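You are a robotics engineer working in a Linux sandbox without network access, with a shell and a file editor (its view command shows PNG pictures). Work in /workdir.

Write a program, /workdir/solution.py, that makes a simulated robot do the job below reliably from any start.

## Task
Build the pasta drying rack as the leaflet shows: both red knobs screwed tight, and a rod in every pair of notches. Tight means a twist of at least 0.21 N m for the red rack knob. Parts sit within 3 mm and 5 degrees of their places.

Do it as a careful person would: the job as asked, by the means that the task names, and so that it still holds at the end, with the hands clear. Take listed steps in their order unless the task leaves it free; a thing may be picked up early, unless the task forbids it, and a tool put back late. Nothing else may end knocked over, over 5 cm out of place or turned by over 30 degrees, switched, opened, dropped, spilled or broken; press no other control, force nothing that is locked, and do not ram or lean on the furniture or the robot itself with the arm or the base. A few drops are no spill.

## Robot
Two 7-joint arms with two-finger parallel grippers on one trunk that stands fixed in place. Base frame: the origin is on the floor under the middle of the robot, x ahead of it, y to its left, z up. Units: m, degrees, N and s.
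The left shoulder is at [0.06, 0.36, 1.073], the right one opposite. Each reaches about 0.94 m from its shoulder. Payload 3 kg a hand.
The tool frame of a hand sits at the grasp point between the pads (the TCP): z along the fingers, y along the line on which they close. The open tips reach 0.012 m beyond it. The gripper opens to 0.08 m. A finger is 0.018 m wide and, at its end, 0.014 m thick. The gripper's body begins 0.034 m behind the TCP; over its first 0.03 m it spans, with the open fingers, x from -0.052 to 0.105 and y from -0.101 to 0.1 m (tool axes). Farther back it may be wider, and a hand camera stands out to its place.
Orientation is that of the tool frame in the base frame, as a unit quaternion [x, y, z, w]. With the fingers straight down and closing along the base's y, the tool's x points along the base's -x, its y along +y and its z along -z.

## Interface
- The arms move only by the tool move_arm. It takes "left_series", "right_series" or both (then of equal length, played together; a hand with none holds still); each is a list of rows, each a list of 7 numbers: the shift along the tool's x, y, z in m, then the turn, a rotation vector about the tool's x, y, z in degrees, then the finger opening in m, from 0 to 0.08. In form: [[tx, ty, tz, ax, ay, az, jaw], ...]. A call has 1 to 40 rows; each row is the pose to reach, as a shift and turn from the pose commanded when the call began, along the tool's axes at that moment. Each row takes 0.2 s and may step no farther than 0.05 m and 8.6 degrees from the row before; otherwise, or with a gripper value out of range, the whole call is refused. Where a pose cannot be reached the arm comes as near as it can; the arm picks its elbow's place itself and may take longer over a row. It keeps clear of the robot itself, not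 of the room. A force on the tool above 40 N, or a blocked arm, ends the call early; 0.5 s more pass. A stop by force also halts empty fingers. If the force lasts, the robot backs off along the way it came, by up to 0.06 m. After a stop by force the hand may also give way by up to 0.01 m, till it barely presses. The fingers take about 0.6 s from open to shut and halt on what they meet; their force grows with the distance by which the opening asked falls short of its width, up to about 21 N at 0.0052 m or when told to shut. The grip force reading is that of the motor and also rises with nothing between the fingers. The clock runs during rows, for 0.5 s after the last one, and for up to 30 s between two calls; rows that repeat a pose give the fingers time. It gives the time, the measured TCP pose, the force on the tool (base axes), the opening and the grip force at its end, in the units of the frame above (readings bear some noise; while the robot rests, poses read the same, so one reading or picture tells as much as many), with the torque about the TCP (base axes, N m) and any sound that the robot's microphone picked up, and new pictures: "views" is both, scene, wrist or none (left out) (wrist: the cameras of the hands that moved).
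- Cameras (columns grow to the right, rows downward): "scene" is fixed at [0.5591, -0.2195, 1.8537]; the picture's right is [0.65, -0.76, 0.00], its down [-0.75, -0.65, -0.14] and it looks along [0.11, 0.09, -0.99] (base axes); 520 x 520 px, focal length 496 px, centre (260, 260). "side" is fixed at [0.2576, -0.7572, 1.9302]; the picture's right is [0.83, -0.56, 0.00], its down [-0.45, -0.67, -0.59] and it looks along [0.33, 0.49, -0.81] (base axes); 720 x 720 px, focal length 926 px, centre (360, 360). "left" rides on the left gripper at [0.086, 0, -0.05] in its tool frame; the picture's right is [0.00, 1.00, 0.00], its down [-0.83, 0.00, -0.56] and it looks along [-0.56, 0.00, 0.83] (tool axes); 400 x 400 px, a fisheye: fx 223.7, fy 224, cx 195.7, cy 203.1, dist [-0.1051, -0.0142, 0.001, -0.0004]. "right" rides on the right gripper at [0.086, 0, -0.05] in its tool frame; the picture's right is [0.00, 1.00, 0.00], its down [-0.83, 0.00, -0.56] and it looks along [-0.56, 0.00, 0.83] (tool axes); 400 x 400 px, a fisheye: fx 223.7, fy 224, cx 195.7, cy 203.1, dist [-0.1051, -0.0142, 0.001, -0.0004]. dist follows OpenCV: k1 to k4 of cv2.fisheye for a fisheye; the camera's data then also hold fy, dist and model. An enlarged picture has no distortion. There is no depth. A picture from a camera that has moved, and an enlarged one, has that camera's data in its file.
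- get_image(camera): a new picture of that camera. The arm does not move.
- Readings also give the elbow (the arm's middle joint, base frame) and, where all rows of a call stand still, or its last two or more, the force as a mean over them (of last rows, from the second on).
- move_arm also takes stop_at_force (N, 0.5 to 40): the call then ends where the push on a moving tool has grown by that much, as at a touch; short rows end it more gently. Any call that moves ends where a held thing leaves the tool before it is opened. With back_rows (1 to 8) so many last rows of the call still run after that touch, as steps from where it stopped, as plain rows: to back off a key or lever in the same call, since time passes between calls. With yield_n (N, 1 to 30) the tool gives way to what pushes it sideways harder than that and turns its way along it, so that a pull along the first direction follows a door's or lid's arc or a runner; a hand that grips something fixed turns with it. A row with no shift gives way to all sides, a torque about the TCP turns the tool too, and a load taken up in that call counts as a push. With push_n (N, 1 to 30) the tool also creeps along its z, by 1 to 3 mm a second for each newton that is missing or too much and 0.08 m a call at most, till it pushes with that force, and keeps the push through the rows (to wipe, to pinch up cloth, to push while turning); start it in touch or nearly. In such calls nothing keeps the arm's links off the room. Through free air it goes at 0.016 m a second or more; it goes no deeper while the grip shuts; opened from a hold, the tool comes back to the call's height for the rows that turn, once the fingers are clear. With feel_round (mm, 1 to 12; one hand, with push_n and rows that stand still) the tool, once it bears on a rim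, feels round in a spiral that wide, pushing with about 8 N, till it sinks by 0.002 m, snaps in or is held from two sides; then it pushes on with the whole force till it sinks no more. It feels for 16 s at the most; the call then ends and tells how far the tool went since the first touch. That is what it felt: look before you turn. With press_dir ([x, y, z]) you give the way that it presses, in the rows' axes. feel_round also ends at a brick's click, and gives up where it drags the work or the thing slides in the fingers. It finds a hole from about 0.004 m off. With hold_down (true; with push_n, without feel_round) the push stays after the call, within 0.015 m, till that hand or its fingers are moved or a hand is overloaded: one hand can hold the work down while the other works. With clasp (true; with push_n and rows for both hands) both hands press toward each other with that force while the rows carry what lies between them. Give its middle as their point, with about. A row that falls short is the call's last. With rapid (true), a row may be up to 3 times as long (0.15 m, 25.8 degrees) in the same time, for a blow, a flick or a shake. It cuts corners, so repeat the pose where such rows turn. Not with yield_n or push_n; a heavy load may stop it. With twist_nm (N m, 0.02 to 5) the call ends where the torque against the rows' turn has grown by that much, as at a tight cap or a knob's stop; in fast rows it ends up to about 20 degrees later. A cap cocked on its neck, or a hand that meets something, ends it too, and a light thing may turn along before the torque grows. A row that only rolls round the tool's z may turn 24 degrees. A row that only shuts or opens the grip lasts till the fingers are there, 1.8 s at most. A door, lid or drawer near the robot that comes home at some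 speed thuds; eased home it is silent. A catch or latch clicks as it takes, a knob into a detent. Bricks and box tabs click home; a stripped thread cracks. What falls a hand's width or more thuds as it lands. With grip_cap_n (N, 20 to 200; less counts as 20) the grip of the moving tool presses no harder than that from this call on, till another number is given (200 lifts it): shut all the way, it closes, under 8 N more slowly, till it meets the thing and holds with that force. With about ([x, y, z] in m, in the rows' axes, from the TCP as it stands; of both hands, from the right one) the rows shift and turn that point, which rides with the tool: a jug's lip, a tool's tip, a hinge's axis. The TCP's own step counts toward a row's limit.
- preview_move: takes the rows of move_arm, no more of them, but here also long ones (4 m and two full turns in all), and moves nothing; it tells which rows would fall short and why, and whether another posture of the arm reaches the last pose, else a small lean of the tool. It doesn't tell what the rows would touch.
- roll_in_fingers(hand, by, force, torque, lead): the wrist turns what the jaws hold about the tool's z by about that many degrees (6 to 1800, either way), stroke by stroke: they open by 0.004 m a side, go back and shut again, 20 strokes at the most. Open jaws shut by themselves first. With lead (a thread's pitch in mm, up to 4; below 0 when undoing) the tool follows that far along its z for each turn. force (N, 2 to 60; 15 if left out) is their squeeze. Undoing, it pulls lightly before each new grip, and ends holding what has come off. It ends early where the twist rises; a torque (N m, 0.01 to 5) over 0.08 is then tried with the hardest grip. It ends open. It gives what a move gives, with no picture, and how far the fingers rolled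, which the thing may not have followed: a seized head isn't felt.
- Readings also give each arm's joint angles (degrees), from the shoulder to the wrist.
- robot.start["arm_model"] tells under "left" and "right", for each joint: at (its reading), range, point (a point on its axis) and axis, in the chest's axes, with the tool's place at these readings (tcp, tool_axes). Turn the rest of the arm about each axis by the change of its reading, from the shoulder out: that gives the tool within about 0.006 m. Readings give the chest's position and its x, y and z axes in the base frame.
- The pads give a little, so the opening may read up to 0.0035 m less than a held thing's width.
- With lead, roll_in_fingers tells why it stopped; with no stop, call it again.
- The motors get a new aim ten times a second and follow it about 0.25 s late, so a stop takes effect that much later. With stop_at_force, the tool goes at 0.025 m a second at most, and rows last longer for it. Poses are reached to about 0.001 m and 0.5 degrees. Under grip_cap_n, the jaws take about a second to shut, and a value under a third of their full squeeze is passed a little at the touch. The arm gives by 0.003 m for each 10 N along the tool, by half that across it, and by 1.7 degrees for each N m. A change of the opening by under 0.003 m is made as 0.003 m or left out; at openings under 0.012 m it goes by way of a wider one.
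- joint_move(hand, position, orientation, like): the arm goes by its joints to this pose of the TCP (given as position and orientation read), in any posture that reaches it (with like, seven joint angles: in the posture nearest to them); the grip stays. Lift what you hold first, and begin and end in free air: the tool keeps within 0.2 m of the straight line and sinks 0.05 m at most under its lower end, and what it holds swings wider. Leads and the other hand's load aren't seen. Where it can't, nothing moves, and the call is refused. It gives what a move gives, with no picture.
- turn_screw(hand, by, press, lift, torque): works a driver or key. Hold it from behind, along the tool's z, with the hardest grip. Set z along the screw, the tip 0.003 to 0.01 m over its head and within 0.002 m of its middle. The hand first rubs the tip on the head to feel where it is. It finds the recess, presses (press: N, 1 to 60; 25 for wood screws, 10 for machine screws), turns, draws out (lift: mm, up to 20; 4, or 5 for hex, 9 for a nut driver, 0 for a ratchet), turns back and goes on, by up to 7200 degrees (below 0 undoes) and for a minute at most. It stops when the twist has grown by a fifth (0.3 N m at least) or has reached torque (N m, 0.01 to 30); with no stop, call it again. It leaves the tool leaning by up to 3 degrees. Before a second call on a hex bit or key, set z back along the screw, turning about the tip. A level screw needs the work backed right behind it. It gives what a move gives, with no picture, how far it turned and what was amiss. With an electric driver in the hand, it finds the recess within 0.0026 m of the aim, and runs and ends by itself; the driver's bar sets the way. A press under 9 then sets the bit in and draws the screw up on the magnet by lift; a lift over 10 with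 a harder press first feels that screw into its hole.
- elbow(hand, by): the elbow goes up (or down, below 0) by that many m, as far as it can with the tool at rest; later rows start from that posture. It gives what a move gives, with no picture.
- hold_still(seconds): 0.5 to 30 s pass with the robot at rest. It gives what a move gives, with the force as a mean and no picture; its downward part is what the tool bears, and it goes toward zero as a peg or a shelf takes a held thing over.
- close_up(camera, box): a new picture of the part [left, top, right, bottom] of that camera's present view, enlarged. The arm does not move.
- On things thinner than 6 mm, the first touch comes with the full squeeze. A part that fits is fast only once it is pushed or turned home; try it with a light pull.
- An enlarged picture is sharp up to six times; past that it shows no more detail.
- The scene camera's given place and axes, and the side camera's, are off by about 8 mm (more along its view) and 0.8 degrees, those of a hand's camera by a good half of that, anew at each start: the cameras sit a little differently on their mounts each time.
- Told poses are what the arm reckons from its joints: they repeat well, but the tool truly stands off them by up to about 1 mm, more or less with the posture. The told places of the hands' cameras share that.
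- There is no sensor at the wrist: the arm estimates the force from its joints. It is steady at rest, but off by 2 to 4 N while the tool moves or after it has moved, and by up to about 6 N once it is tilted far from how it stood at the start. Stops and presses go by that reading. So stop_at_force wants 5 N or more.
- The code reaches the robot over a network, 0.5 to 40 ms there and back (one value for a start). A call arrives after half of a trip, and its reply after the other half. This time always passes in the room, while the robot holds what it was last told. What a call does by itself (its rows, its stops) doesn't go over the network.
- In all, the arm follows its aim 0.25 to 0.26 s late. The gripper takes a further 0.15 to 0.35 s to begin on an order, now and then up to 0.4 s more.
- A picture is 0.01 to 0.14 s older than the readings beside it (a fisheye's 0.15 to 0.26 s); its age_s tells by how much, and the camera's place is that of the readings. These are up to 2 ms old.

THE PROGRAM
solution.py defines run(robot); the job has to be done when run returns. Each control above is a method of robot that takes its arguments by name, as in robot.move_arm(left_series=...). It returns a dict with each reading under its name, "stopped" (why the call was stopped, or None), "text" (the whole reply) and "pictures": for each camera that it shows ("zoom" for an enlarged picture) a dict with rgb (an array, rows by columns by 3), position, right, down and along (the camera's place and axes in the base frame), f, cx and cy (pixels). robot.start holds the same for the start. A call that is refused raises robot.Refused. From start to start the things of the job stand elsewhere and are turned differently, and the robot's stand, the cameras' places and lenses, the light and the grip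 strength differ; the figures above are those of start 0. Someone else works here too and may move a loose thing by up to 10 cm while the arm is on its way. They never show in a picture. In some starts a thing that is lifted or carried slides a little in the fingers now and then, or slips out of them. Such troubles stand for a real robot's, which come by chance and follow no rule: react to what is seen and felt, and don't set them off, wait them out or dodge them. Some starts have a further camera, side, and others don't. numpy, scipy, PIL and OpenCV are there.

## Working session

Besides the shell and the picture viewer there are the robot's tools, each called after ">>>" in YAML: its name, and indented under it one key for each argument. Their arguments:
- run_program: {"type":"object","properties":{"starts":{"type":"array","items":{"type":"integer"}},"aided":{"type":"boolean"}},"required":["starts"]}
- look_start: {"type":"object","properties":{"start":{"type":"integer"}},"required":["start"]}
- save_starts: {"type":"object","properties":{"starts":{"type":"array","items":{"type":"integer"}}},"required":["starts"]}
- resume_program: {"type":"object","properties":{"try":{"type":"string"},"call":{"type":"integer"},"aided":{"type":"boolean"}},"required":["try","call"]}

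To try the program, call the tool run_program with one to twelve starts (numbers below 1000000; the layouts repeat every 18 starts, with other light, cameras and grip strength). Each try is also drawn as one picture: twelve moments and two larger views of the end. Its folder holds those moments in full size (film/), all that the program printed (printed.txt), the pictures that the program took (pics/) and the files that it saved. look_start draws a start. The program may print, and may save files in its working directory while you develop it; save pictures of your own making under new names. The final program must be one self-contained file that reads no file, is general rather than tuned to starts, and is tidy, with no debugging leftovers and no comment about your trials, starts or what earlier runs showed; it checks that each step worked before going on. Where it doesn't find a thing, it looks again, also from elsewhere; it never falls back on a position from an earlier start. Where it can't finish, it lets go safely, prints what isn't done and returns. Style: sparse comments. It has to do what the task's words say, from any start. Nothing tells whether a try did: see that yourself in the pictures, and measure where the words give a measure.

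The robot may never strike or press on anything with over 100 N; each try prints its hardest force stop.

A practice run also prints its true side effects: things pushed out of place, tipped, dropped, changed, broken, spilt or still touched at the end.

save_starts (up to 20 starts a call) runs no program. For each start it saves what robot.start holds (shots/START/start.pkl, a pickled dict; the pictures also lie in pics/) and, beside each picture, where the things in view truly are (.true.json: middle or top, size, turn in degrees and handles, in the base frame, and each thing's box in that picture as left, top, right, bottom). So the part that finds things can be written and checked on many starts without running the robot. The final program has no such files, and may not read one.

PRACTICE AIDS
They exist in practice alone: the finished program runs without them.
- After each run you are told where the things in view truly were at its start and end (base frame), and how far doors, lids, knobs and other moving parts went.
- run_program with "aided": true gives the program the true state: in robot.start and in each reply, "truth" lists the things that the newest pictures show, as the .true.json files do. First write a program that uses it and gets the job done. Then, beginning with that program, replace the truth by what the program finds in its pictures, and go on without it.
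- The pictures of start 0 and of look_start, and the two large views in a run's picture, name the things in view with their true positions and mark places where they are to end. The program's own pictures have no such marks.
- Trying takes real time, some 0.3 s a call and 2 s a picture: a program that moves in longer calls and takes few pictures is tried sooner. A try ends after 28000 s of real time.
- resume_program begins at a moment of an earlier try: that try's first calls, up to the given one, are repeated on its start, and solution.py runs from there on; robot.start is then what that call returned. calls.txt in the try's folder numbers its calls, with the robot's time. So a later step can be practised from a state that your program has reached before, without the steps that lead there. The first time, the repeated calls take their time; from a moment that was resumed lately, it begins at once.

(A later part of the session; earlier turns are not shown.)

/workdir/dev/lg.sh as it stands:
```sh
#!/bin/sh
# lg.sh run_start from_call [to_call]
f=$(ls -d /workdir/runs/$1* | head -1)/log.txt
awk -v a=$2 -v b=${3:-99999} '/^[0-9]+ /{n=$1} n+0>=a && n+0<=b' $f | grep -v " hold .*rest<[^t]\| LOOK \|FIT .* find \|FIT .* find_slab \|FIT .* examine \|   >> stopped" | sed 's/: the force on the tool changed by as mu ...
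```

>>> run_program:
  starts: [11,5]
  aided: true

```text
start 11: the program ran to its end; ended at 934 s after 539 calls; force stops 0; side effects: none; picture: runs/036_start11/film.png
truly, at the start (base frame, m): pasta rack base middle [0.783, 0.102, 0.755], turned 27.0 degrees; pasta rack upright middle [0.855, 0.37, 0.843], turned -90.0 degrees; notched rail middle [0.77, 0.5, 0.765], turned -90.0 degrees; pasta rack upright middle [0.785, 0.37, 0.843], turned -90.0 degrees; notched rail middle [0.77, 0.442, 0.765], turned -90.0 degrees; drying rod middle [0.663, -0.224, 0.76], turned 179.0 degrees; drying rod middle [0.692, -0.225, 0.76], turned -1.0 degrees; drying rod middle [0.723, -0.225, 0.76], turned 179.0 degrees; drying rod middle [0.753, -0.225, 0.76], turned 179.0 degrees; drying rod middle [0.783, -0.226, 0.76], turned 179.0 degrees; drying rod middle [0.813, -0.226, 0.76], turned 179.0 degrees; drying rod middle [0.842, -0.226, 0.76], turned -1.0 degrees; drying rod middle [0.873, -0.227, 0.76], turned 179.0 degrees; red rack knob middle [0.72, 0.37, 0.767], turned -90.0 degrees; red rack knob middle [0.637, 0.38, 0.767], turned 78.0 degrees; rod board middle [0.767, -0.225, 0.752], turned -91.0 degrees
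truly, at the end (base frame, m): pasta rack base middle [0.698, 0.097, 0.755], turned 20.0 degrees; pasta rack upright middle [0.614, 0.066, 0.85], turned -158.0 degrees; notched rail middle [0.614, 0.066, 0.929], turned -160.0 degrees; pasta rack upright middle [0.783, 0.128, 0.85], turned -159.0 degrees; notched rail middle [0.783, 0.128, 0.929], turned -160.0 degrees; drying rod middle [0.662, 0.198, 0.934], turned 110.0 degrees; drying rod middle [0.67, 0.174, 0.934], turned 110.0 degrees; drying rod middle [0.679, 0.149, 0.934], turned 110.0 degrees; drying rod middle [0.688, 0.125, 0.934], turned 110.0 degrees; drying rod middle [0.709, 0.068, 0.934], turned -70.0 degrees; drying rod middle [0.718, 0.044, 0.934], turned 110.0 degrees; drying rod middle [0.728, 0.02, 0.934], turned 110.0 degrees; drying rod middle [0.735, -0.004, 0.934], turned 110.0 degrees; red rack knob middle [0.614, 0.066, 0.949], turned -124.0 degrees; red rack knob middle [0.783, 0.128, 0.949], turned 48.0 degrees; orange tea towel middle [0.718, -0.527, 0.761], its own corners [[0.66, -0.425, 0.741], [0.747, -0.456, 0.741], [0.809, -0.473, 0.741], [0.709, -0.637, 0.741]], 25% lying open
[539] the rack is built
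calls 539 views 86 real 1125

start 5: the program ran to its end; ended at 816 s after 458 calls; force stops 0; side effects: none; picture: runs/036_start5/film.png
truly, at the start (base frame, m): pasta rack base middle [0.726, 0.048, 0.755], turned -99.0 degrees; pasta rack upright middle [0.857, 0.305, 0.843], turned -99.0 degrees; notched rail middle [0.795, 0.447, 0.765], turned -99.0 degrees; pasta rack upright middle [0.788, 0.316, 0.843], turned -99.0 degrees; notched rail middle [0.737, 0.263, 0.753], turned -101.0 degrees; drying rod middle [0.671, -0.319, 0.76], turned -166.0 degrees; drying rod middle [0.699, -0.312, 0.76], turned 14.0 degrees; drying rod middle [0.729, -0.305, 0.76], turned -166.0 degrees; drying rod middle [0.759, -0.298, 0.76], turned -166.0 degrees; drying rod middle [0.788, -0.291, 0.76], turned -166.0 degrees; drying rod middle [0.817, -0.284, 0.76], turned -166.0 degrees; drying rod middle [0.845, -0.277, 0.76], turned 14.0 degrees; drying rod middle [0.875, -0.269, 0.76], turned -166.0 degrees; red rack knob middle [0.693, 0.344, 0.767], turned -122.0 degrees; red rack knob middle [0.605, 0.363, 0.751], turned -57.0 degrees; pasta rack parts board middle [0.783, 0.378, 0.752], turned -99.0 degrees
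truly, at the end (base frame, m): pasta rack base middle [0.726, 0.048, 0.755], turned -99.0 degrees; pasta rack upright middle [0.74, 0.137, 0.85], turned 173.0 degrees; notched rail middle [0.712, -0.041, 0.929], turned -99.0 degrees; pasta rack upright middle [0.712, -0.041, 0.85], turned 171.0 degrees; notched rail middle [0.74, 0.137, 0.929], turned -99.0 degrees; drying rod middle [0.671, -0.319, 0.76], turned -166.0 degrees; drying rod middle [0.699, -0.312, 0.76], turned 14.0 degrees; drying rod middle [0.729, -0.305, 0.76], turned -166.0 degrees; drying rod middle [0.759, -0.298, 0.76], turned -166.0 degrees; drying rod middle [0.788, -0.291, 0.76], turned -166.0 degrees; drying rod middle [0.817, -0.284, 0.76], turned -166.0 degrees; drying rod middle [0.845, -0.277, 0.76], turned 14.0 degrees; drying rod middle [0.875, -0.269, 0.76], turned -166.0 degrees; red rack knob middle [0.712, -0.041, 0.949], turned 80.0 degrees; red rack knob middle [0.74, 0.137, 0.949], turned 64.0 degrees; orange tea towel middle [0.718, -0.577, 0.761], its own corners [[0.66, -0.475, 0.741], [0.747, -0.506, 0.741], [0.809, -0.523, 0.741], [0.709, -0.687, 0.741]], 25% lying open
[113] setback: the rail is not where it was expected
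[458] setback: the rod is not where it was
halted
calls 458 views 71 real 999
```

View /workdir/runs/036_start11/film.png

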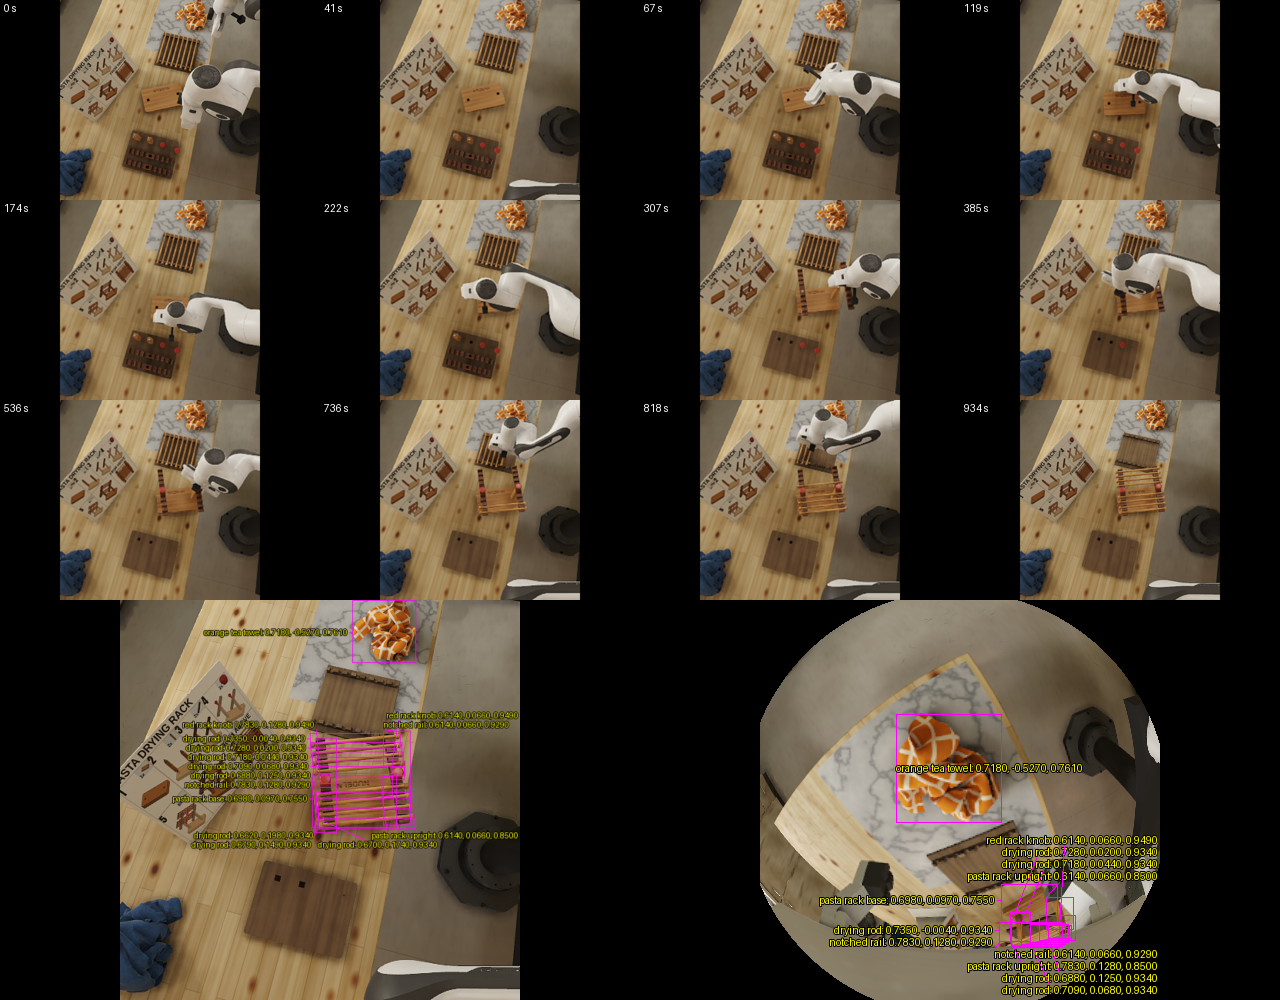

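```bash
cd /workdir; cp -r src tmp/src_v3; W=150 sh dev/lg.sh 036_start11 255 400 | grep -v "regrip_knob\|settle<" | sed 's/ q .*//' | head -120
```

```text
255 t453 L 38 turn_knob {'twist_nm': 0.25} [0.7835 0.1279 0.9554] yaw-187.7 sl1 F [-1.9,0.1,0.4] T [-0.15,-0.09,-0.08] gap 0.028 25.9
260 t467 L 38 turn_knob {'twist_nm': 0.25} [0.7832 0.1288 0.9563] yaw-187.7 sl1 F [-1.1,-1.3,1.0] T [-0.28,0.1,-0.08] gap 0.0264 25.9
265 t479 L 38 turn_knob {'twist_nm': 0.25} [0.7842 0.1275 0.9563] yaw-108.1 sl0 F [-1.8,-0.5,0.3] T [0.0,-0.11,-0.08] gap 0.0264 26.2
   STOPPED: stopped in row 28 (left hand): the torque grew by the amount asked
266 t480 L 1 turn_knob  [0.7842 0.1275 0.9563] yaw-110.4 sl0 F [-1.4,-0.3,-0.8] T [0.02,-0.07,-0.11] gap 0.0264 26.1
267 t481 L 1 turn_knob  [0.784  0.1274 0.9563] yaw-112.3 sl0 F [-1.4,-0.8,-0.9] T [0.0,0.0,0.24] gap 0.0264 26.1
268 t482 L 1 turn_knob  [0.7838 0.1272 0.9563] yaw-114.7 sl0 F [0.5,-0.5,-0.1] T [0.04,0.18,0.24] gap 0.0264 26.5
269 t483 L 1 grip  [0.7838 0.1272 0.9564] yaw-115.3 sl0 F [0.9,-0.4,0.1] T [0.02,0.15,-0.07] gap 0.0384 0.0
270 t484 L 5 screw<set_knob  [0.7837 0.1273 1.006 ] yaw-115.3 sl0 F [-1.2,1.0,-2.5] T [-0.06,-0.05,-0.13] gap 0.0384 0.1
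   FIT rail [42] sight 0.91 mid [0.7826 0.1272 0.9291] yaw110.0 tilt0.4 moved [ 0.2 -0.3  0.1 -0.2 -0.3  0.4] err [ 0.6 -0.8  0.1] true yaw -159.0 til
   FIT knob [42] check_knob 0.94 mid [0.7832 0.1273 0.9494] yaw110.0 tilt0.4 moved [ 0.7 -0.   0.3  0.   0.  -0. ] err [ 0.2 -0.7  0.4] true yaw 49.0 
== advance call 272 real 608 []
== push_base call 272 real 608 []
== mount call 272 real 608 ['place4']
273 t489 L 12 tr<take  [0.7206 0.3709 0.8451] yaw-45.0 sl0 F [-1.2,-1.2,0.6] T [0.09,-0.01,-0.18] gap 0.0384 0.0
274 t490 hold L 0 rest<take  [0.7204 0.3709 0.8446] yaw-45.0 sl0 F [-0.3,-1.4,0.5] T [0.07,0.07,-0.07] gap 0.0384 0.1
   FIT knob [43] take 0.92 mid [0.7197 0.3711 0.7683] yaw-1.3 tilt0.4 moved [ 0.5  1.   0.2  0.  -0.   0.1] err [-0.3  1.1  1.3] true yaw -90.0 tilt 0
280 t496 L 6 take {'saf': 10} [0.7201 0.3718 0.7734] yaw-45.2 sl0 F [0.7,0.6,-0.4] T [-0.04,0.18,-0.09] gap 0.0384 0.2
281 t497 L 1 grip<take  [0.72   0.3715 0.7734] yaw-45.2 sl0 F [0.0,-0.7,-0.7] T [0.02,0.15,-0.05] gap 0.0284 25.9
282 t498 L 4 take  [0.7198 0.3713 0.8081] yaw-45.0 sl0 F [-0.1,-0.1,-1.6] T [-0.04,0.09,-0.04] gap 0.0284 26.4
283 t502 L 14 tr<carry<set_knob  [0.6138 0.0675 0.9873] yaw-68.7 sl0 F [0.2,0.8,-0.6] T [-0.16,0.07,-0.07] gap 0.0284 25.9
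   FIT knob [44] check_load 0.88 mid [0.6152 0.0664 0.9812] yaw-25.3 tilt0.4 moved [-1.1  1.  -0.1  0.   0.5  0. ] err [1.2 0.4 0.2] true yaw -114.0 t
   FIT knob [45] check_load 0.87 mid [0.6152 0.0664 0.9812] yaw-25.3 tilt0.5 moved [-0.1  0.1  0.   0.1  0.1  0. ] err [1.2 0.4 0.2] true yaw -114.0 t
   FIT rail [45] check_target 0.93 mid [0.6153 0.0657 0.929 ] yaw110.0 tilt0.1 moved [ 2.5 -1.5  0.  -0.   0.   0.4] err [ 1.3 -0.3  0. ] true yaw -15
   FIT upright [45] find_stud 0.92 mid [0.6152 0.0656 0.8503] yaw20.0 tilt0.1 moved [-0.1 -0.   0.   0.  -0.   0. ] err [ 1.2 -0.4 -0.5] true yaw -160
291 t508 L 4 lower<insert<set_knob {'saf': 6} [0.6136 0.0662 0.9609] yaw-69.2 sl0 F [-0.2,1.0,-0.4] T [-0.17,0.03,-0.23] gap 0.0284 26.2
292 t509 L 2 lower<insert<set_knob {'saf': 6} [0.6139 0.0658 0.9609] yaw-69.2 sl0 F [-0.2,0.7,-0.6] T [-0.16,-0.02,-0.21] gap 0.0284 26.2
   STOPPED: stopped in row 2 (left hand) touch
== screw call 292 real 633 ['place4']
293 t517 L 19 turn_knob {'twist_nm': 0.25} [0.6157 0.0669 0.9605] yaw-197.9 sl1 F [-0.7,-1.6,2.8] T [0.03,0.14,-0.12] gap 0.0284 25.6
298 t531 L 38 turn_knob {'twist_nm': 0.25} [0.6159 0.0661 0.9557] yaw-197.9 sl0 F [-0.1,-1.8,2.5] T [-0.25,0.26,-0.05] gap 0.0288 26.0
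303 t546 L 38 turn_knob {'twist_nm': 0.25} [0.6158 0.0662 0.9561] yaw-198.1 sl0 F [-1.0,0.9,2.3] T [-0.16,0.07,-0.2] gap 0.0284 26.5
308 t560 L 38 turn_knob {'twist_nm': 0.25} [0.6156 0.0652 0.9563] yaw-197.9 sl0 F [-1.4,-1.8,3.4] T [0.07,0.12,-0.11] gap 0.0268 26.2
313 t574 L 38 turn_knob {'twist_nm': 0.25} [0.6163 0.066  0.9561] yaw-197.9 sl0 F [-1.7,-0.4,-0.2] T [-0.09,0.16,-0.03] gap 0.0268 26.2
318 t593 L 38 turn_knob {'twist_nm': 0.25} [0.6147 0.0647 0.956 ] yaw-197.8 sl0 F [-1.0,-0.2,-0.8] T [-0.06,-0.04,-0.06] gap 0.0272 26.1
323 t610 L 38 turn_knob {'twist_nm': 0.25} [0.6157 0.0656 0.956 ] yaw-197.6 sl0 F [-0.8,-0.3,0.0] T [-0.17,0.23,-0.11] gap 0.0276 26.1
328 t624 L 38 turn_knob {'twist_nm': 0.25} [0.6161 0.0667 0.9566] yaw-198.1 sl0 F [-0.8,1.0,-1.6] T [-0.22,-0.01,-0.16] gap 0.028 26.3
333 t639 L 38 turn_knob {'twist_nm': 0.25} [0.6157 0.0656 0.9554] yaw-109.0 sl0 F [-0.8,0.9,-1.5] T [-0.19,-0.08,-0.11] gap 0.0284 25.5
   STOPPED: stopped in row 26 (left hand): the torque grew by the amount asked
334 t640 L 1 turn_knob  [0.6156 0.0656 0.9554] yaw-111.0 sl0 F [-1.3,0.7,-1.8] T [-0.1,-0.09,-0.01] gap 0.0284 26.0
335 t641 L 1 turn_knob  [0.6154 0.0656 0.9554] yaw-113.7 sl0 F [-1.9,0.8,-1.7] T [-0.08,0.12,0.14] gap 0.0284 25.7
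336 t642 L 1 turn_knob  [0.6158 0.066  0.9554] yaw-116.1 sl0 F [-1.0,1.7,-1.7] T [-0.07,0.28,0.06] gap 0.0284 25.8
337 t642 L 1 turn_knob  [0.6158 0.0661 0.9555] yaw-118.4 sl0 F [-1.7,1.7,-1.0] T [-0.24,0.01,0.01] gap 0.0284 26.3
338 t643 L 1 turn_knob  [0.6155 0.066  0.9555] yaw-121.1 sl0 F [-0.8,1.3,-1.5] T [-0.03,0.08,-0.03] gap 0.0284 25.9
339 t645 L 11 turn_knob {'twist_nm': 0.25} [0.6161 0.0657 0.9555] yaw-145.6 sl0 F [-1.5,-0.2,-1.0] T [0.02,0.07,-0.05] gap 0.0264 25.7
   STOPPED: stopped in row 5 (left hand): the torque grew by the amount asked
340 t645 L 1 turn_knob  [0.6159 0.0653 0.9556] yaw-148.2 sl0 F [-2.5,-0.6,-2.0] T [0.11,-0.09,0.01] gap 0.0264 26.1
341 t646 L 1 turn_knob  [0.6155 0.0653 0.9556] yaw-150.1 sl0 F [-3.5,-0.6,-1.2] T [-0.03,-0.15,0.37] gap 0.0264 26.5
342 t647 L 1 turn_knob  [0.6159 0.0653 0.9556] yaw-152.5 sl0 F [-2.7,-0.3,0.2] T [0.02,0.11,0.27] gap 0.0264 25.9
343 t648 L 1 grip  [0.616  0.0653 0.9556] yaw-153.4 sl0 F [-0.7,0.0,-0.1] T [-0.03,0.07,-0.13] gap 0.0384 0.1
344 t649 L 5 screw<set_knob  [0.6159 0.0652 1.0056] yaw-153.4 sl1 F [3.0,0.4,-0.5] T [-0.06,0.4,-0.14] gap 0.0384 0.1
   FIT rail [46] sight 0.87 mid [0.6138 0.0643 0.9291] yaw109.5 tilt0.2 moved [ 1.  -2.9  0.1  0.1 -0.2 -0.1] err [-0.2 -0.7  0.1] true yaw -160.0 til
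   FIT knob [46] check_knob 0.93 mid [0.614  0.0646 0.9492] yaw109.5 tilt0.2 moved [ 0.2  0.3  0.1 -0.   0.   0. ] err [-0.  -1.4  0.2] true yaw -124.
== advance call 346 real 849 []
== push_base call 346 real 849 []
== square call 346 real 849 ['place3']
347 t652 L 5 tr<rack_view<square  [0.6613 0.0741 1.1119] yaw-149.8 sl34 F [-1.4,0.2,-1.7] T [-0.02,-0.14,-0.22] gap 0.08 0.1
   FIT base [47] rack_view 0.95 mid [0.6963 0.097  0.755 ] yaw19.6 tilt0.0 moved [-1.3 -0.4 -0.  -0.   0.  -0. ] err [-1.7  0.   0. ] true yaw 20.0 ti
   FIT rail [47] sight 0.88 mid [0.7818 0.1262 0.9289] yaw109.7 tilt0.1 moved [ 0.7 -0.9 -0.1  0.1 -0.   0.1] err [-1.2 -1.8 -0.1] true yaw -159.0 til
== advance call 349 real 851 []
== push_base call 349 real 851 []
== square call 349 real 851 ['place2']
350 t654 L 1 tr<rack_view<square  [0.6593 0.074  1.1105] yaw-149.8 sl34 F [-1.1,1.4,-2.7] T [-0.13,-0.2,-0.07] gap 0.08 0.0
   FIT base [48] rack_view 0.94 mid [0.6967 0.0974 0.755 ] yaw19.5 tilt0.0 moved [ 0.4  0.4  0.   0.   0.  -0. ] err [-1.3  0.4  0. ] true yaw 20.0 ti
   FIT rail [48] sight 0.88 mid [0.6127 0.0659 0.929 ] yaw109.9 tilt0.1 moved [ 0.8 -1.3 -0.   0.   0.1  0.4] err [-1.3  0.9 -0. ] true yaw -160.0 til
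== advance call 352 real 853 []
== push_base call 352 real 853 []
== mount call 352 real 853 ['place13']
353 t659 L 16 tr<rack_view<measure_rails  [0.631  0.6197 1.094 ] yaw-60.0 sl0 F [-2.0,0.5,1.5] T [-0.11,-0.09,-0.12] gap 0.08 0.0
354 t664 R 19 tr<rack_view<measure_rails  [0.6584 0.1107 1.111 ] yaw149.8 sl34 F [-1.8,0.7,0.0] T [0.25,-0.22,-0.09] gap 0.08 0.0
   FIT base [49] rack_view 0.96 mid [0.6965 0.0978 0.755 ] yaw20.1 tilt0.0 moved [-0.2  0.4 -0.  -0.  -0.   0.5] err [-1.5  0.8  0. ] true yaw 20.0 ti
   FIT rail [49] sight 0.90 mid [0.6129 0.0664 0.9288] yaw110.3 tilt0.0 moved [ 0.9 -0.5 -0.2  0.   0.   0.2] err [-1.1  1.4 -0.2] true yaw -160.0 til
   FIT rail [49] sight 0.83 mid [0.7814 0.1285 0.9289] yaw110.4 tilt0.1 moved [ 0.4 -0.2 -0.1  0.1 -0.   0.3] err [-1.6  0.5 -0.1] true yaw -159.0 til
357 t668 R 13 tr<take  [ 0.6634 -0.1879  0.8351] yaw89.4 sl0 F [-0.5,0.2,-0.3] T [0.21,-0.27,-0.34] gap 0.0148 0.1
358 t669 hold R 0 rest<take  [ 0.6631 -0.1876  0.8358] yaw89.4 sl0 F [-0.3,0.2,0.6] T [0.27,-0.24,-0.16] gap 0.0148 0.1
   FIT rod [50] take 1.00 mid [ 0.6617 -0.2234  0.7605] yaw88.8 tilt90.1 moved [-0.3 -0.1  0.  -0.   0.  -0.6] err [-1.3  0.6  0.5] true yaw 179.0 til
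361 t672 R 6 take {'saf': 10} [ 0.662  -0.1883  0.7653] yaw88.9 sl0 F [0.2,0.5,-0.8] T [0.12,-0.08,-0.18] gap 0.0148 0.0
362 t673 R 1 grip<take  [ 0.6621 -0.1884  0.7653] yaw89.0 sl0 F [0.5,0.4,-1.0] T [0.1,-0.08,-0.14] gap 0.0088 26.1
363 t675 R 4 take  [ 0.6624 -0.1886  0.8003] yaw88.9 sl0 F [-0.9,0.1,-0.9] T [0.17,-0.3,-0.46] gap 0.0088 25.2
364 t680 R 24 tr<carry<set_rod  [0.6289 0.1851 0.9637] yaw199.4 sl15 F [0.4,0.6,0.6] T [0.06,-0.24,-0.3] gap 0.0088 25.8
   FIT rod [51] check_load 0.93 mid [0.6615 0.1969 0.9594] yaw-160.7 tilt89.5 moved [-0.1  0.7 -1.3 -0.1 -0.6  0.3] err [-0.5 -0.1  1.4] true yaw 111.
   FIT rod [51,52] check_load 0.93 mid [0.6615 0.1969 0.9593] yaw-160.7 tilt89.5 moved [-0.   0.1  0.  -0.  -0.  -0. ] err [-0.5 -0.1  1.3] true yaw 1
   FIT rail [51,52] check_target 0.92 mid [0.7817 0.1271 0.929 ] yaw110.3 tilt0.1 moved [ 0.4 -1.3  0.1 -0.   0.1 -0.1] err [-1.3 -0.9 -0. ] true yaw 
369 t684 R 5 lower<set_rod {'saf': 6} [0.628  0.1855 0.9387] yaw200.0 sl15 F [0.0,1.7,0.6] T [-0.22,0.08,-0.22] gap 0.0088 25.8
370 t686 R 1 grip<release<set_rod  [0.628  0.1854 0.9388] yaw200.0 sl15 F [0.2,1.0,-0.2] T [-0.19,0.03,-0.2] gap 0.0148 0.1
371 t687 R 7 release<set_rod  [0.6347 0.1681 1.0071] yaw200.0 sl15 F [-0.4,1.5,0.2] T [-0.03,0.02,-0.13] gap 0.0148 0.1
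372 t689 R 6 tr<rack_view<measure_rails<set_rod  [0.6644 0.0729 1.1096] yaw210.3 sl34 F [-0.2,1.2,-0.2] T [0.11,-0.03,-0.25] gap 0.0796 0.1
   FIT base [53] rack_view 0.95 mid [0.6971 0.0972 0.755 ] yaw20.1 tilt0.0 moved [ 0.6 -0.6 -0.   0.  -0.   0. ] err [-0.9  0.2  0. ] true yaw 20.0 ti
   FIT rail [53] sight 0.91 mid [0.6135 0.0657 0.929 ] yaw110.4 tilt0.1 moved [ 0.9 -0.6  0.   0.1  0.   0.3] err [-0.5  0.7  0. ] true yaw -160.0 til
   FIT rail [53] sight 0.84 mid [0.7824 0.1278 0.929 ] yaw110.4 tilt0.1 moved [ 0.7 -0.3  0.   0.1 -0.   0.3] err [-0.6 -0.2  0. ] true yaw -159.0 til
   FIT rod [53] set_rod 0.86 mid [0.6609 0.1984 0.9348] yaw20.1 tilt90.0 moved [ 0.5  0.4  0.   0.  -0.  -0.1] err [-0.1  0.4  0.8] true yaw 110.0 til
== advance call 374 real 883 []
== push_base call 374 real 883 []
== mount call 374 real 883 ['place12']
375 t695 R 20 tr<take  [ 0.6912 -0.1895  0.8364] yaw89.4 sl0 F [-0.4,0.4,0.3] T [0.28,0.0,-0.1] gap 0.0144 0.0
376 t696 hold R 0 rest<take  [ 0.6911 -0.1894  0.8363] yaw89.5 sl0 F [-0.3,0.2,-0.6] T [0.27,-0.02,-0.14] gap 0.0144 0.1
   FIT rod [54] take 0.95 mid [ 0.6907 -0.2236  0.7609] yaw89.1 tilt89.9 moved [-0.3  0.3 -0.   0.   0.  -0.4] err [-1.3  1.4  0.9] true yaw -1.0 tilt
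380 t700 R 6 take {'saf': 10} [ 0.6916 -0.1893  0.766 ] yaw89.0 sl0 F [0.1,-0.5,0.1] T [0.2,-0.17,-0.15] gap 0.0144 0.0
381 t702 R 1 grip<take  [ 0.6916 -0.1893  0.766 ] yaw89.0 sl0 F [0.6,-0.5,0.1] T [0.19,-0.06,-0.08] gap 0.0092 26.1
382 t703 R 4 take  [ 0.6913 -0.1888  0.8013] yaw89.0 sl0 F [-0.2,0.1,-0.2] T [0.11,0.04,-0.19] gap 0.0092 26.4
383 t709 R 29 tr<carry<set_rod  [0.6376 0.16   0.9605] yaw199.9 sl37 F [1.1,0.9,1.3] T [-0.33,-0.23,0.05] gap 0.0092 25.8
   FIT rod [55] check_load 0.87 mid [0.6695 0.174  0.9559] yaw-159.8 tilt89.2 moved [-0.1  0.5 -0.7 -0.  -0.5  0.3] err [-0.5 -1.   0.9] true yaw 110.
   FIT rod [55,56] check_load 0.89 mid [0.6695 0.174  0.9558] yaw-159.8 tilt89.2 moved [-0.  0.  0. -0.  0. -0.] err [-0.5 -1.   0.8] true yaw 110.0 t
   FIT rail [55,56] check_target 0.89 mid [0.7823 0.1271 0.9283] yaw110.3 tilt0.0 moved [-0.1 -0.7 -0.8 -0.1  0.  -0. ] err [-0.7 -0.9 -0.7] true yaw 
390 t715 R 5 lower<set_rod {'saf': 6} [0.6373 0.159  0.9389] yaw200.3 sl38 F [0.4,1.7,-0.9] T [0.02,-0.04,-0.06] gap 0.0092 25.9
391 t716 R 1 grip<release<set_rod  [0.6374 0.159  0.9389] yaw200.7 sl38 F [1.4,1.0,-0.5] T [-0.19,-0.03,0.17] gap 0.0152 0.1
392 t718 R 7 release<set_rod  [0.6518 0.1187 0.9937] yaw200.7 sl38 F [0.9,1.3,-0.9] T [0.01,-0.01,-0.17] gap 0.0152 0.0
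393 t720 R 7 tr<rack_view<measure_rails<set_rod  [0.6651 0.0712 1.1103] yaw210.0 sl34 F [1.3,1.0,0.3] T [0.16,0.2,-0.37] gap 0.0796 0.0
   FIT base [57] rack_view 0.95 mid [0.6974 0.0974 0.755 ] yaw20.1 tilt0.0 moved [ 0.2  0.2 -0.  -0.  -0.  -0. ] err [-0.6  0.4  0. ] true yaw 20.0 ti
   FIT rail [57] sight 0.91 mid [0.6136 0.0658 0.929 ] yaw110.4 tilt0.1 moved [ 0.8 -0.6 -0.   0.1  0.1  0.3] err [-0.4 -0.2 -0. ] true yaw -160.0 til
   FIT rail [57] sight 0.83 mid [0.7824 0.1279 0.929 ] yaw110.3 tilt0.1 moved [ 0.5 -0.5 -0.   0.1  0.   0.2] err [-0.6 -0.1 -0. ] true yaw -159.0 til
   FIT rod [57] set_rod 0.93 mid [0.6694 0.1744 0.9347] yaw20.2 tilt90.0 moved [-0.1  0.6  0.   0.  -0.   0. ] err [-0.6  0.4  0.7] true yaw 110.0 til
== advance call 395 real 916 []
== push_base call 395 real 916 []
== mount call 395 real 916 ['place11']
396 t726 R 20 tr<take  [ 0.7219 -0.1897  0.8365] yaw89.4 sl0 F [1.0,1.3,-0.5] T [-0.14,0.03,-0.21] gap 0.0152 0.1
397 t727 hold R 0 rest<take  [ 0.7221 -0.1898  0.8361] yaw89.4 sl0 F [0.8,1.3,-0.5] T [0.02,0.01,-0.25] gap 0.0152 0.0
   FIT rod [58] take 0.95 mid [ 0.7215 -0.2242  0.7607] yaw88.9 tilt90.0 moved [-0.9  0.   0.1  0.   0.  -0.6] err [-0.5  0.8  0.7] true yaw 179.0 til
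```

```bash
cd /workdir; grep -n "THING" runs/036_start5/log.txt | head -17 | cut -c1-90; W=190 sh dev/lg.sh 036_start5 60 114 | grep -v "settle<\|THING" | sed 's/ q .*//; s/ T \[[^]]*\]//' | head -70; sed -n '/^11[0-3] /,/SETBACK/p' runs/036_start5/log.txt | grep "FIT\|LOOK" | cut -c1-200 | tail -8
```

```text
164:   THING base [0.7249 0.0489 0.7552] yaw81.6 tilt0.0
165:   THING parts board [0.7831 0.3788 0.7521] yaw171.1 tilt0.0
166:   THING rod board [ 0.772  -0.293   0.7423] yaw14.1 tilt0.0
167:   THING upright [0.8575 0.3073 0.8431] yaw-9.8 tilt0.3
168:   THING upright [0.7881 0.3181 0.8431] yaw-8.1 tilt0.3
169:   THING rod [ 0.7891 -0.2916  0.7561] yaw103.9 tilt90.0
170:   THING rod [ 0.7293 -0.3039  0.7574] yaw103.9 tilt90.4
171:   THING rod [ 0.7591 -0.2973  0.7568] yaw103.9 tilt90.0
172:   THING rod [ 0.8465 -0.2758  0.7567] yaw104.0 tilt89.7
173:   THING rod [ 0.8179 -0.2822  0.7569] yaw103.9 tilt90.0
174:   THING rod [ 0.6715 -0.3189  0.7596] yaw103.8 tilt90.1
175:   THING rod [ 0.6996 -0.3127  0.7592] yaw103.7 tilt89.9
176:   THING rod [ 0.8736 -0.2692  0.7581] yaw104.1 tilt90.0
177:   THING rail [0.7354 0.2642 0.7534] yaw170.1 tilt89.3
178:   THING rail [0.7936 0.4477 0.7654] yaw171.4 tilt0.7
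179:   THING knob [0.6034 0.3639 0.7521] yaw-8.2 tilt179.8
180:   THING knob [0.6913 0.3437 0.7672] yaw-0.1 tilt0.6
60 t117 L 9 tr<view_of<examine  [0.8022 0.4546 0.9503] yaw-119.9 sl17 F [0.7,-0.3,0.0] gap 0.0799 0.1
63 t120 L 7 tr<view_of<examine  [0.6171 0.3732 0.85  ] yaw-120.1 sl0 F [0.0,-0.8,0.4] gap 0.0799 0.1
66 t124 L 8 tr<view_of<examine  [0.6876 0.3583 0.8664] yaw-59.9 sl0 F [0.1,-0.7,0.7] gap 0.0799 0.1
   table 0.7402
== advance call 68 real 111 []
== tip call 68 real 111 ['rail[0.7354 0.2642 0.7534]']
== set_aside call 68 real 111 ['rail[0.7354 0.2642 0.7534]']
69 t129 L 8 tr<take<set_aside  [0.7263 0.2664 0.8407] yaw-9.8 sl8 F [0.4,1.1,1.2] gap 0.0357 0.0
70 t130 hold L 0 rest<take<set_aside  [0.7262 0.2664 0.8406] yaw-9.9 sl8 F [0.8,1.8,1.2] gap 0.0357 0.0
   FIT rail [18] take 0.88 mid [0.7361 0.2625 0.7537] yaw170.1 tilt89.4 moved [ 0.7 -1.7  0.3  0.2  0.1  0. ] err [-0.9 -0.5  0.7] true yaw -101.0 tilt 90
74 t134 L 6 take<set_aside {'saf': 10} [0.7356 0.2621 0.7715] yaw-9.8 sl8 F [0.4,0.6,2.5] gap 0.0357 0.0
75 t135 L 1 grip<take<set_aside  [0.7356 0.2621 0.7714] yaw-9.8 sl8 F [0.5,0.7,2.0] gap 0.0177 36.9
76 t136 L 4 take<set_aside  [0.7359 0.2628 0.806 ] yaw-9.8 sl8 F [0.4,-0.9,-1.3] gap 0.0177 37.2
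77 t141 L 20 tr<carry<put_down<set_aside  [0.7215 0.5802 0.8067] yaw-29.6 sl8 F [0.2,1.4,-0.2] gap 0.0177 37.0
   FIT rail [19] check_load 0.81 mid [0.7217 0.5786 0.7888] yaw150.3 tilt89.3 moved [-1.  -0.9 -0.6 -0.1 -0.2 -0.5] err [-0.3 -0.4  0.8] true yaw 12.0 tilt 91
80 t143 L 3 put_down<set_aside  [0.7192 0.581  0.7773] yaw-30.1 sl8 F [0.2,-0.9,0.7] gap 0.0177 36.8
81 t145 L 3 lower<put_down<set_aside {'saf': 6} [0.7196 0.5812 0.7711] yaw-30.1 sl8 F [-0.7,0.6,3.0] gap 0.0177 36.8
82 t146 L 1 grip<release<put_down<set_aside  [0.7194 0.5811 0.77  ] yaw-30.1 sl8 F [0.4,1.2,2.7] gap 0.0357 0.0
83 t148 L 7 release<put_down<set_aside  [0.7113 0.5872 0.8392] yaw-30.1 sl8 F [0.9,0.5,0.2] gap 0.0357 0.0
84 t149 L 4 tr<view_of<examine<set_aside  [0.7134 0.5878 0.9398] yaw-30.1 sl17 F [0.5,-0.9,0.2] gap 0.0799 0.0
== advance call 86 real 139 []
== set_aside call 86 real 139 ['knob[0.6034 0.3639 0.7521]']
87 t154 L 8 tr<take<set_aside  [0.5813 0.385  0.8225] yaw-44.8 sl25 F [0.6,1.1,0.8] gap 0.0384 0.0
88 t155 hold L 0 rest<take<set_aside  [0.5818 0.3853 0.8226] yaw-44.8 sl25 F [0.3,0.0,1.3] gap 0.0384 0.1
   FIT knob [21] take 0.94 mid [0.6025 0.3631 0.7524] yaw-8.6 tilt179.9 moved [-0.9 -0.8  0.2 -0.1  0.  -0.4] err [-2.5  0.1  1.4] true yaw -57.0 tilt 180
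94 t161 L 6 take<set_aside {'saf': 10} [0.6026 0.3629 0.7587] yaw-45.1 sl25 F [0.2,1.7,1.1] gap 0.0384 0.0
95 t162 L 1 grip<take<set_aside  [0.6027 0.3631 0.7587] yaw-45.1 sl25 F [0.1,1.2,0.7] gap 0.0272 36.8
96 t164 L 4 take<set_aside  [0.6024 0.3628 0.7931] yaw-45.1 sl25 F [-0.5,1.1,0.7] gap 0.0272 36.8
97 t167 L 12 tr<carry<put_down<set_aside  [0.6276 0.744  0.7945] yaw-44.6 sl47 F [-0.8,0.6,0.2] gap 0.0272 37.6
   FIT knob [22] check_load 0.92 mid [0.6221 0.7474 0.7907] yaw25.6 tilt105.7 moved [-1.3 -1.2  1.2  0.1  2.2 -0. ] err [-0.9 -1.6 -0.3] true yaw -80.0 tilt 108
100 t169 L 3 put_down<set_aside  [0.6293 0.7438 0.7671] yaw-45.1 sl45 F [0.4,-0.2,0.4] gap 0.0272 37.1
101 t170 L 3 lower<put_down<set_aside {'saf': 6} [0.6293 0.7442 0.7589] yaw-45.0 sl45 F [0.2,0.0,-0.7] gap 0.0265 36.6
102 t171 L 1 grip<release<put_down<set_aside  [0.6291 0.7442 0.7587] yaw-45.0 sl45 F [0.4,0.0,-0.4] gap 0.0394 0.2
103 t173 L 7 release<put_down<set_aside  [0.6637 0.7096 0.8087] yaw-45.1 sl45 F [-1.8,0.5,-2.0] gap 0.0394 0.0
104 t175 L 8 tr<view_of<examine<set_aside  [0.6215 0.7609 0.8553] yaw-60.3 sl0 F [0.7,0.3,0.0] gap 0.0792 0.1
== advance call 106 real 166 []
== tip call 106 real 166 ['rail[0.7199 0.5805 0.7544]']
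107 t181 L 16 tr<tip  [0.7073 0.5593 0.8024] yaw60.7 sl0 F [0.1,1.1,0.2] gap 0.0163 0.1
108 t183 L 7 tip {'saf': 8} [0.7077 0.5587 0.7716] yaw59.7 sl0 F [1.0,0.5,1.2] gap 0.0163 0.1
109 t186 L 13 tip {'saf': 12} [0.7261 0.5917 0.7746] yaw59.7 sl0 F [-0.1,-0.4,1.7] gap 0.0163 0.0
110 t187 L 2 tip  [0.7257 0.5917 0.8239] yaw59.7 sl0 F [0.6,-0.7,-0.7] gap 0.0163 0.2
111 t188 L 3 tr<view_of<examine<tip  [0.7224 0.593  0.9395] yaw60.2 sl17 F [-0.7,0.5,0.0] gap 0.0799 0.1
== SETBACK in tip the rail is not where it was expected
== SETBACK in advance the rail is not where it was expected
PRINT setback: the rail is not where it was expected
== let_go call 113 real 175 []
114 t190 L 1 grip<let_go  [0.7227 0.593  0.9395] yaw60.1 sl17 F [-0.2,0.7,-0.2] gap 0.0799 0.1
113 LOOK 24 view_of<examine<tip f283
   FIT rail [24] examine 0.33 mid [0.7366 0.6081 0.7554] yaw149.6 tilt89.5 moved [ -0.8 -10.4   1.7   1.3  -0.5  -0.5] err [-32.4   9.1   2.4] true yaw -120.0 tilt 90
   FIT rail [24] examine 0.30 mid [0.7389 0.6061 0.7506] yaw149.8 tilt3.7 moved [-3.8 -9.8  1.4  3.6 -0.5 -0.3] err [-30.1   7.1  -2.4] true yaw -120.0 tilt 90
   FIT rail [24] examine 0.44 mid [0.7332 0.6065 0.7557] yaw150.3 tilt101.4 moved [ 1.4 -7.4  2.7 11.4  0.1  0.2] err [-35.8   7.5   2.7] true yaw -120.0 tilt 90
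   FIT rail [24] examine 0.35 mid [0.736  0.6002 0.7535] yaw150.2 tilt99.3 moved [-4.2 -3.3  0.5 -9.3  0.3  0.1] err [-33.    1.2   0.5] true yaw -120.0 tilt 90
   FIT rail [24] examine 0.28 mid [0.7364 0.6035 0.7515] yaw150.2 tilt176.5 moved [-2.9 -6.3  2.3 -3.5 -0.   0.1] err [-32.6   4.5  -1.5] true yaw -120.0 tilt 90
```

```bash
cd /workdir; W=190 sh dev/lg.sh 036_start5 440 460 | grep -v "settle<\|THING" | sed 's/ q .*//; s/ T \[[^]]*\]//' | tail -22; grep "THING rod" runs/036_start5/log.txt | tail -9 | cut -c1-90; grep "LOOK" runs/036_start5/log.txt | tail -2; cat dev/sh.py
```

```text
   FIT base [67] rack_view 0.90 mid [0.7263 0.0482 0.7553] yaw81.7 tilt0.0 moved [ 0.1 -0.3  0.  -0.  -0.  -0.1] err [0.3 0.2 0.3] true yaw -99.0 tilt 0
   FIT rail [67] sight 0.89 mid [ 0.7123 -0.0406  0.9292] yaw171.3 tilt0.1 moved [-0.9  0.3 -0.1 -0.1 -0.1 -0.4] err [0.3 0.4 0.2] true yaw -99.0 tilt 0
== advance call 448 real 985 []
== push_base call 448 real 985 []
== square call 448 real 985 ['place3']
449 t798 L 1 tr<rack_view<square  [0.7074 0.008  1.1154] yaw-120.1 sl34 F [-0.2,-2.0,0.7] gap 0.0796 0.1
   FIT base [68] rack_view 0.92 mid [0.7262 0.0477 0.7553] yaw81.8 tilt0.0 moved [-0.1 -0.5  0.  -0.   0.   0.1] err [ 0.2 -0.3  0.3] true yaw -99.0 tilt 0
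   FIT rail [68] sight 0.83 mid [0.7385 0.1378 0.9294] yaw171.4 tilt0.1 moved [-0.6  1.   0.1  0.1 -0.1 -0.4] err [-1.5  0.8  0.4] true yaw -99.0 tilt 0
== advance call 451 real 987 []
== push_base call 451 real 987 []
== mount call 451 real 987 ['place6']
452 t804 L 16 tr<rack_view<measure_rails  [0.6278 0.6192 1.0921] yaw-60.0 sl0 F [-0.5,0.4,0.2] gap 0.0796 0.1
453 t809 R 20 tr<rack_view<measure_rails  [0.6874 0.0456 1.1168] yaw180.0 sl34 F [-0.6,-2.3,2.9] gap 0.0799 0.1
   FIT base [69] rack_view 0.89 mid [0.7249 0.0479 0.7553] yaw81.4 tilt0.0 moved [-1.2  0.3  0.   0.  -0.  -0.3] err [-1.1 -0.1  0.3] true yaw -99.0 tilt 0
   FIT rail [69] sight 0.83 mid [ 0.7109 -0.0411  0.9291] yaw171.0 tilt0.1 moved [-0.6 -0.  -0.2 -0.1  0.  -0.4] err [-1.1 -0.1  0.1] true yaw -99.0 tilt 0
   FIT rail [69] sight 0.75 mid [0.7378 0.1375 0.9293] yaw170.9 tilt0.1 moved [-0.5  0.6 -0.   0.1 -0.  -0.6] err [-2.2  0.5  0.3] true yaw -99.0 tilt 0
456 t815 R 16 tr<take  [ 0.5617 -0.4986  0.8248] yaw90.2 sl0 F [-0.2,-0.7,1.2] gap 0.0156 0.2
457 t816 hold R 0 rest<take  [ 0.5616 -0.4986  0.8246] yaw90.2 sl0 F [-0.2,-0.7,1.1] gap 0.0156 0.0
   FIT rod [70] take 0.47 mid [ 0.5589 -0.4996  0.7493] yaw89.7 tilt89.9 moved [-2.3  0.8  0.1 -0.   0.  -0.3] err [-112.1 -180.6  -10.7] true yaw -166.0 tilt 90
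== SETBACK in mount the rod is not where it was
== SETBACK in advance the rod is not where it was
PRINT setback: the rod is not where it was
   THING rod board [ 0.7714 -0.2934  0.7425] yaw13.9 tilt0.0
   THING rod [ 0.7283 -0.3041  0.7559] yaw103.7 tilt90.8
   THING rod [ 0.758  -0.2971  0.7546] yaw103.8 tilt90.6
   THING rod [ 0.7882 -0.2905  0.7539] yaw103.8 tilt90.1
   THING rod [ 0.8173 -0.2827  0.7555] yaw103.8 tilt90.0
   THING rod [ 0.8464 -0.2761  0.7545] yaw104.0 tilt89.5
   THING rod [ 0.8765 -0.2681  0.756 ] yaw103.5 tilt90.4
   THING rod [ 0.5612 -0.5005  0.7492] yaw90.0 tilt89.9
   THING rod [ 0.6701 -0.3183  0.7585] yaw103.7 tilt90.3
455 LOOK 69 rack_view<measure_rails f240
458 LOOK 70 take f125
exec(open('/workdir/dev/lib.py').read())
run=glob.glob('/workdir/runs/%s_*'%sys.argv[1])[0] if '_' not in sys.argv[1] else '/workdir/runs/'+sys.argv[1]
V=views_of(run+'/log.pkl'); sel=eval(sys.argv[2]); size=int(sys.argv[3]) if len(sys.argv)>3 else 500; mode=sys.argv[4] if len(sys.argv)>4 else 'best'
ims=[]
for i in sel:
    v=V[i]; F=v.entry.get('fits',[]); best={}
    for k,(n,p0,p,b) in enumerate(F):
        key=n if mode=='best' else k
        if key not in best or b>best[key][0]: best[key]=(b,Part(SH[n],p))
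    im=overlay(v,[p for b,p in best.values() if b>.3] if mode!='none' else [],size/v.rgb.shape[1])
    cv2.putText(im,str(v.tag)[:40],(4,16),0,.5,(255,255,255),1); ims.append(im)
mont(ims,'/workdir/tmp/a.png',min(len(ims),max(2,1600//size)),size)
```

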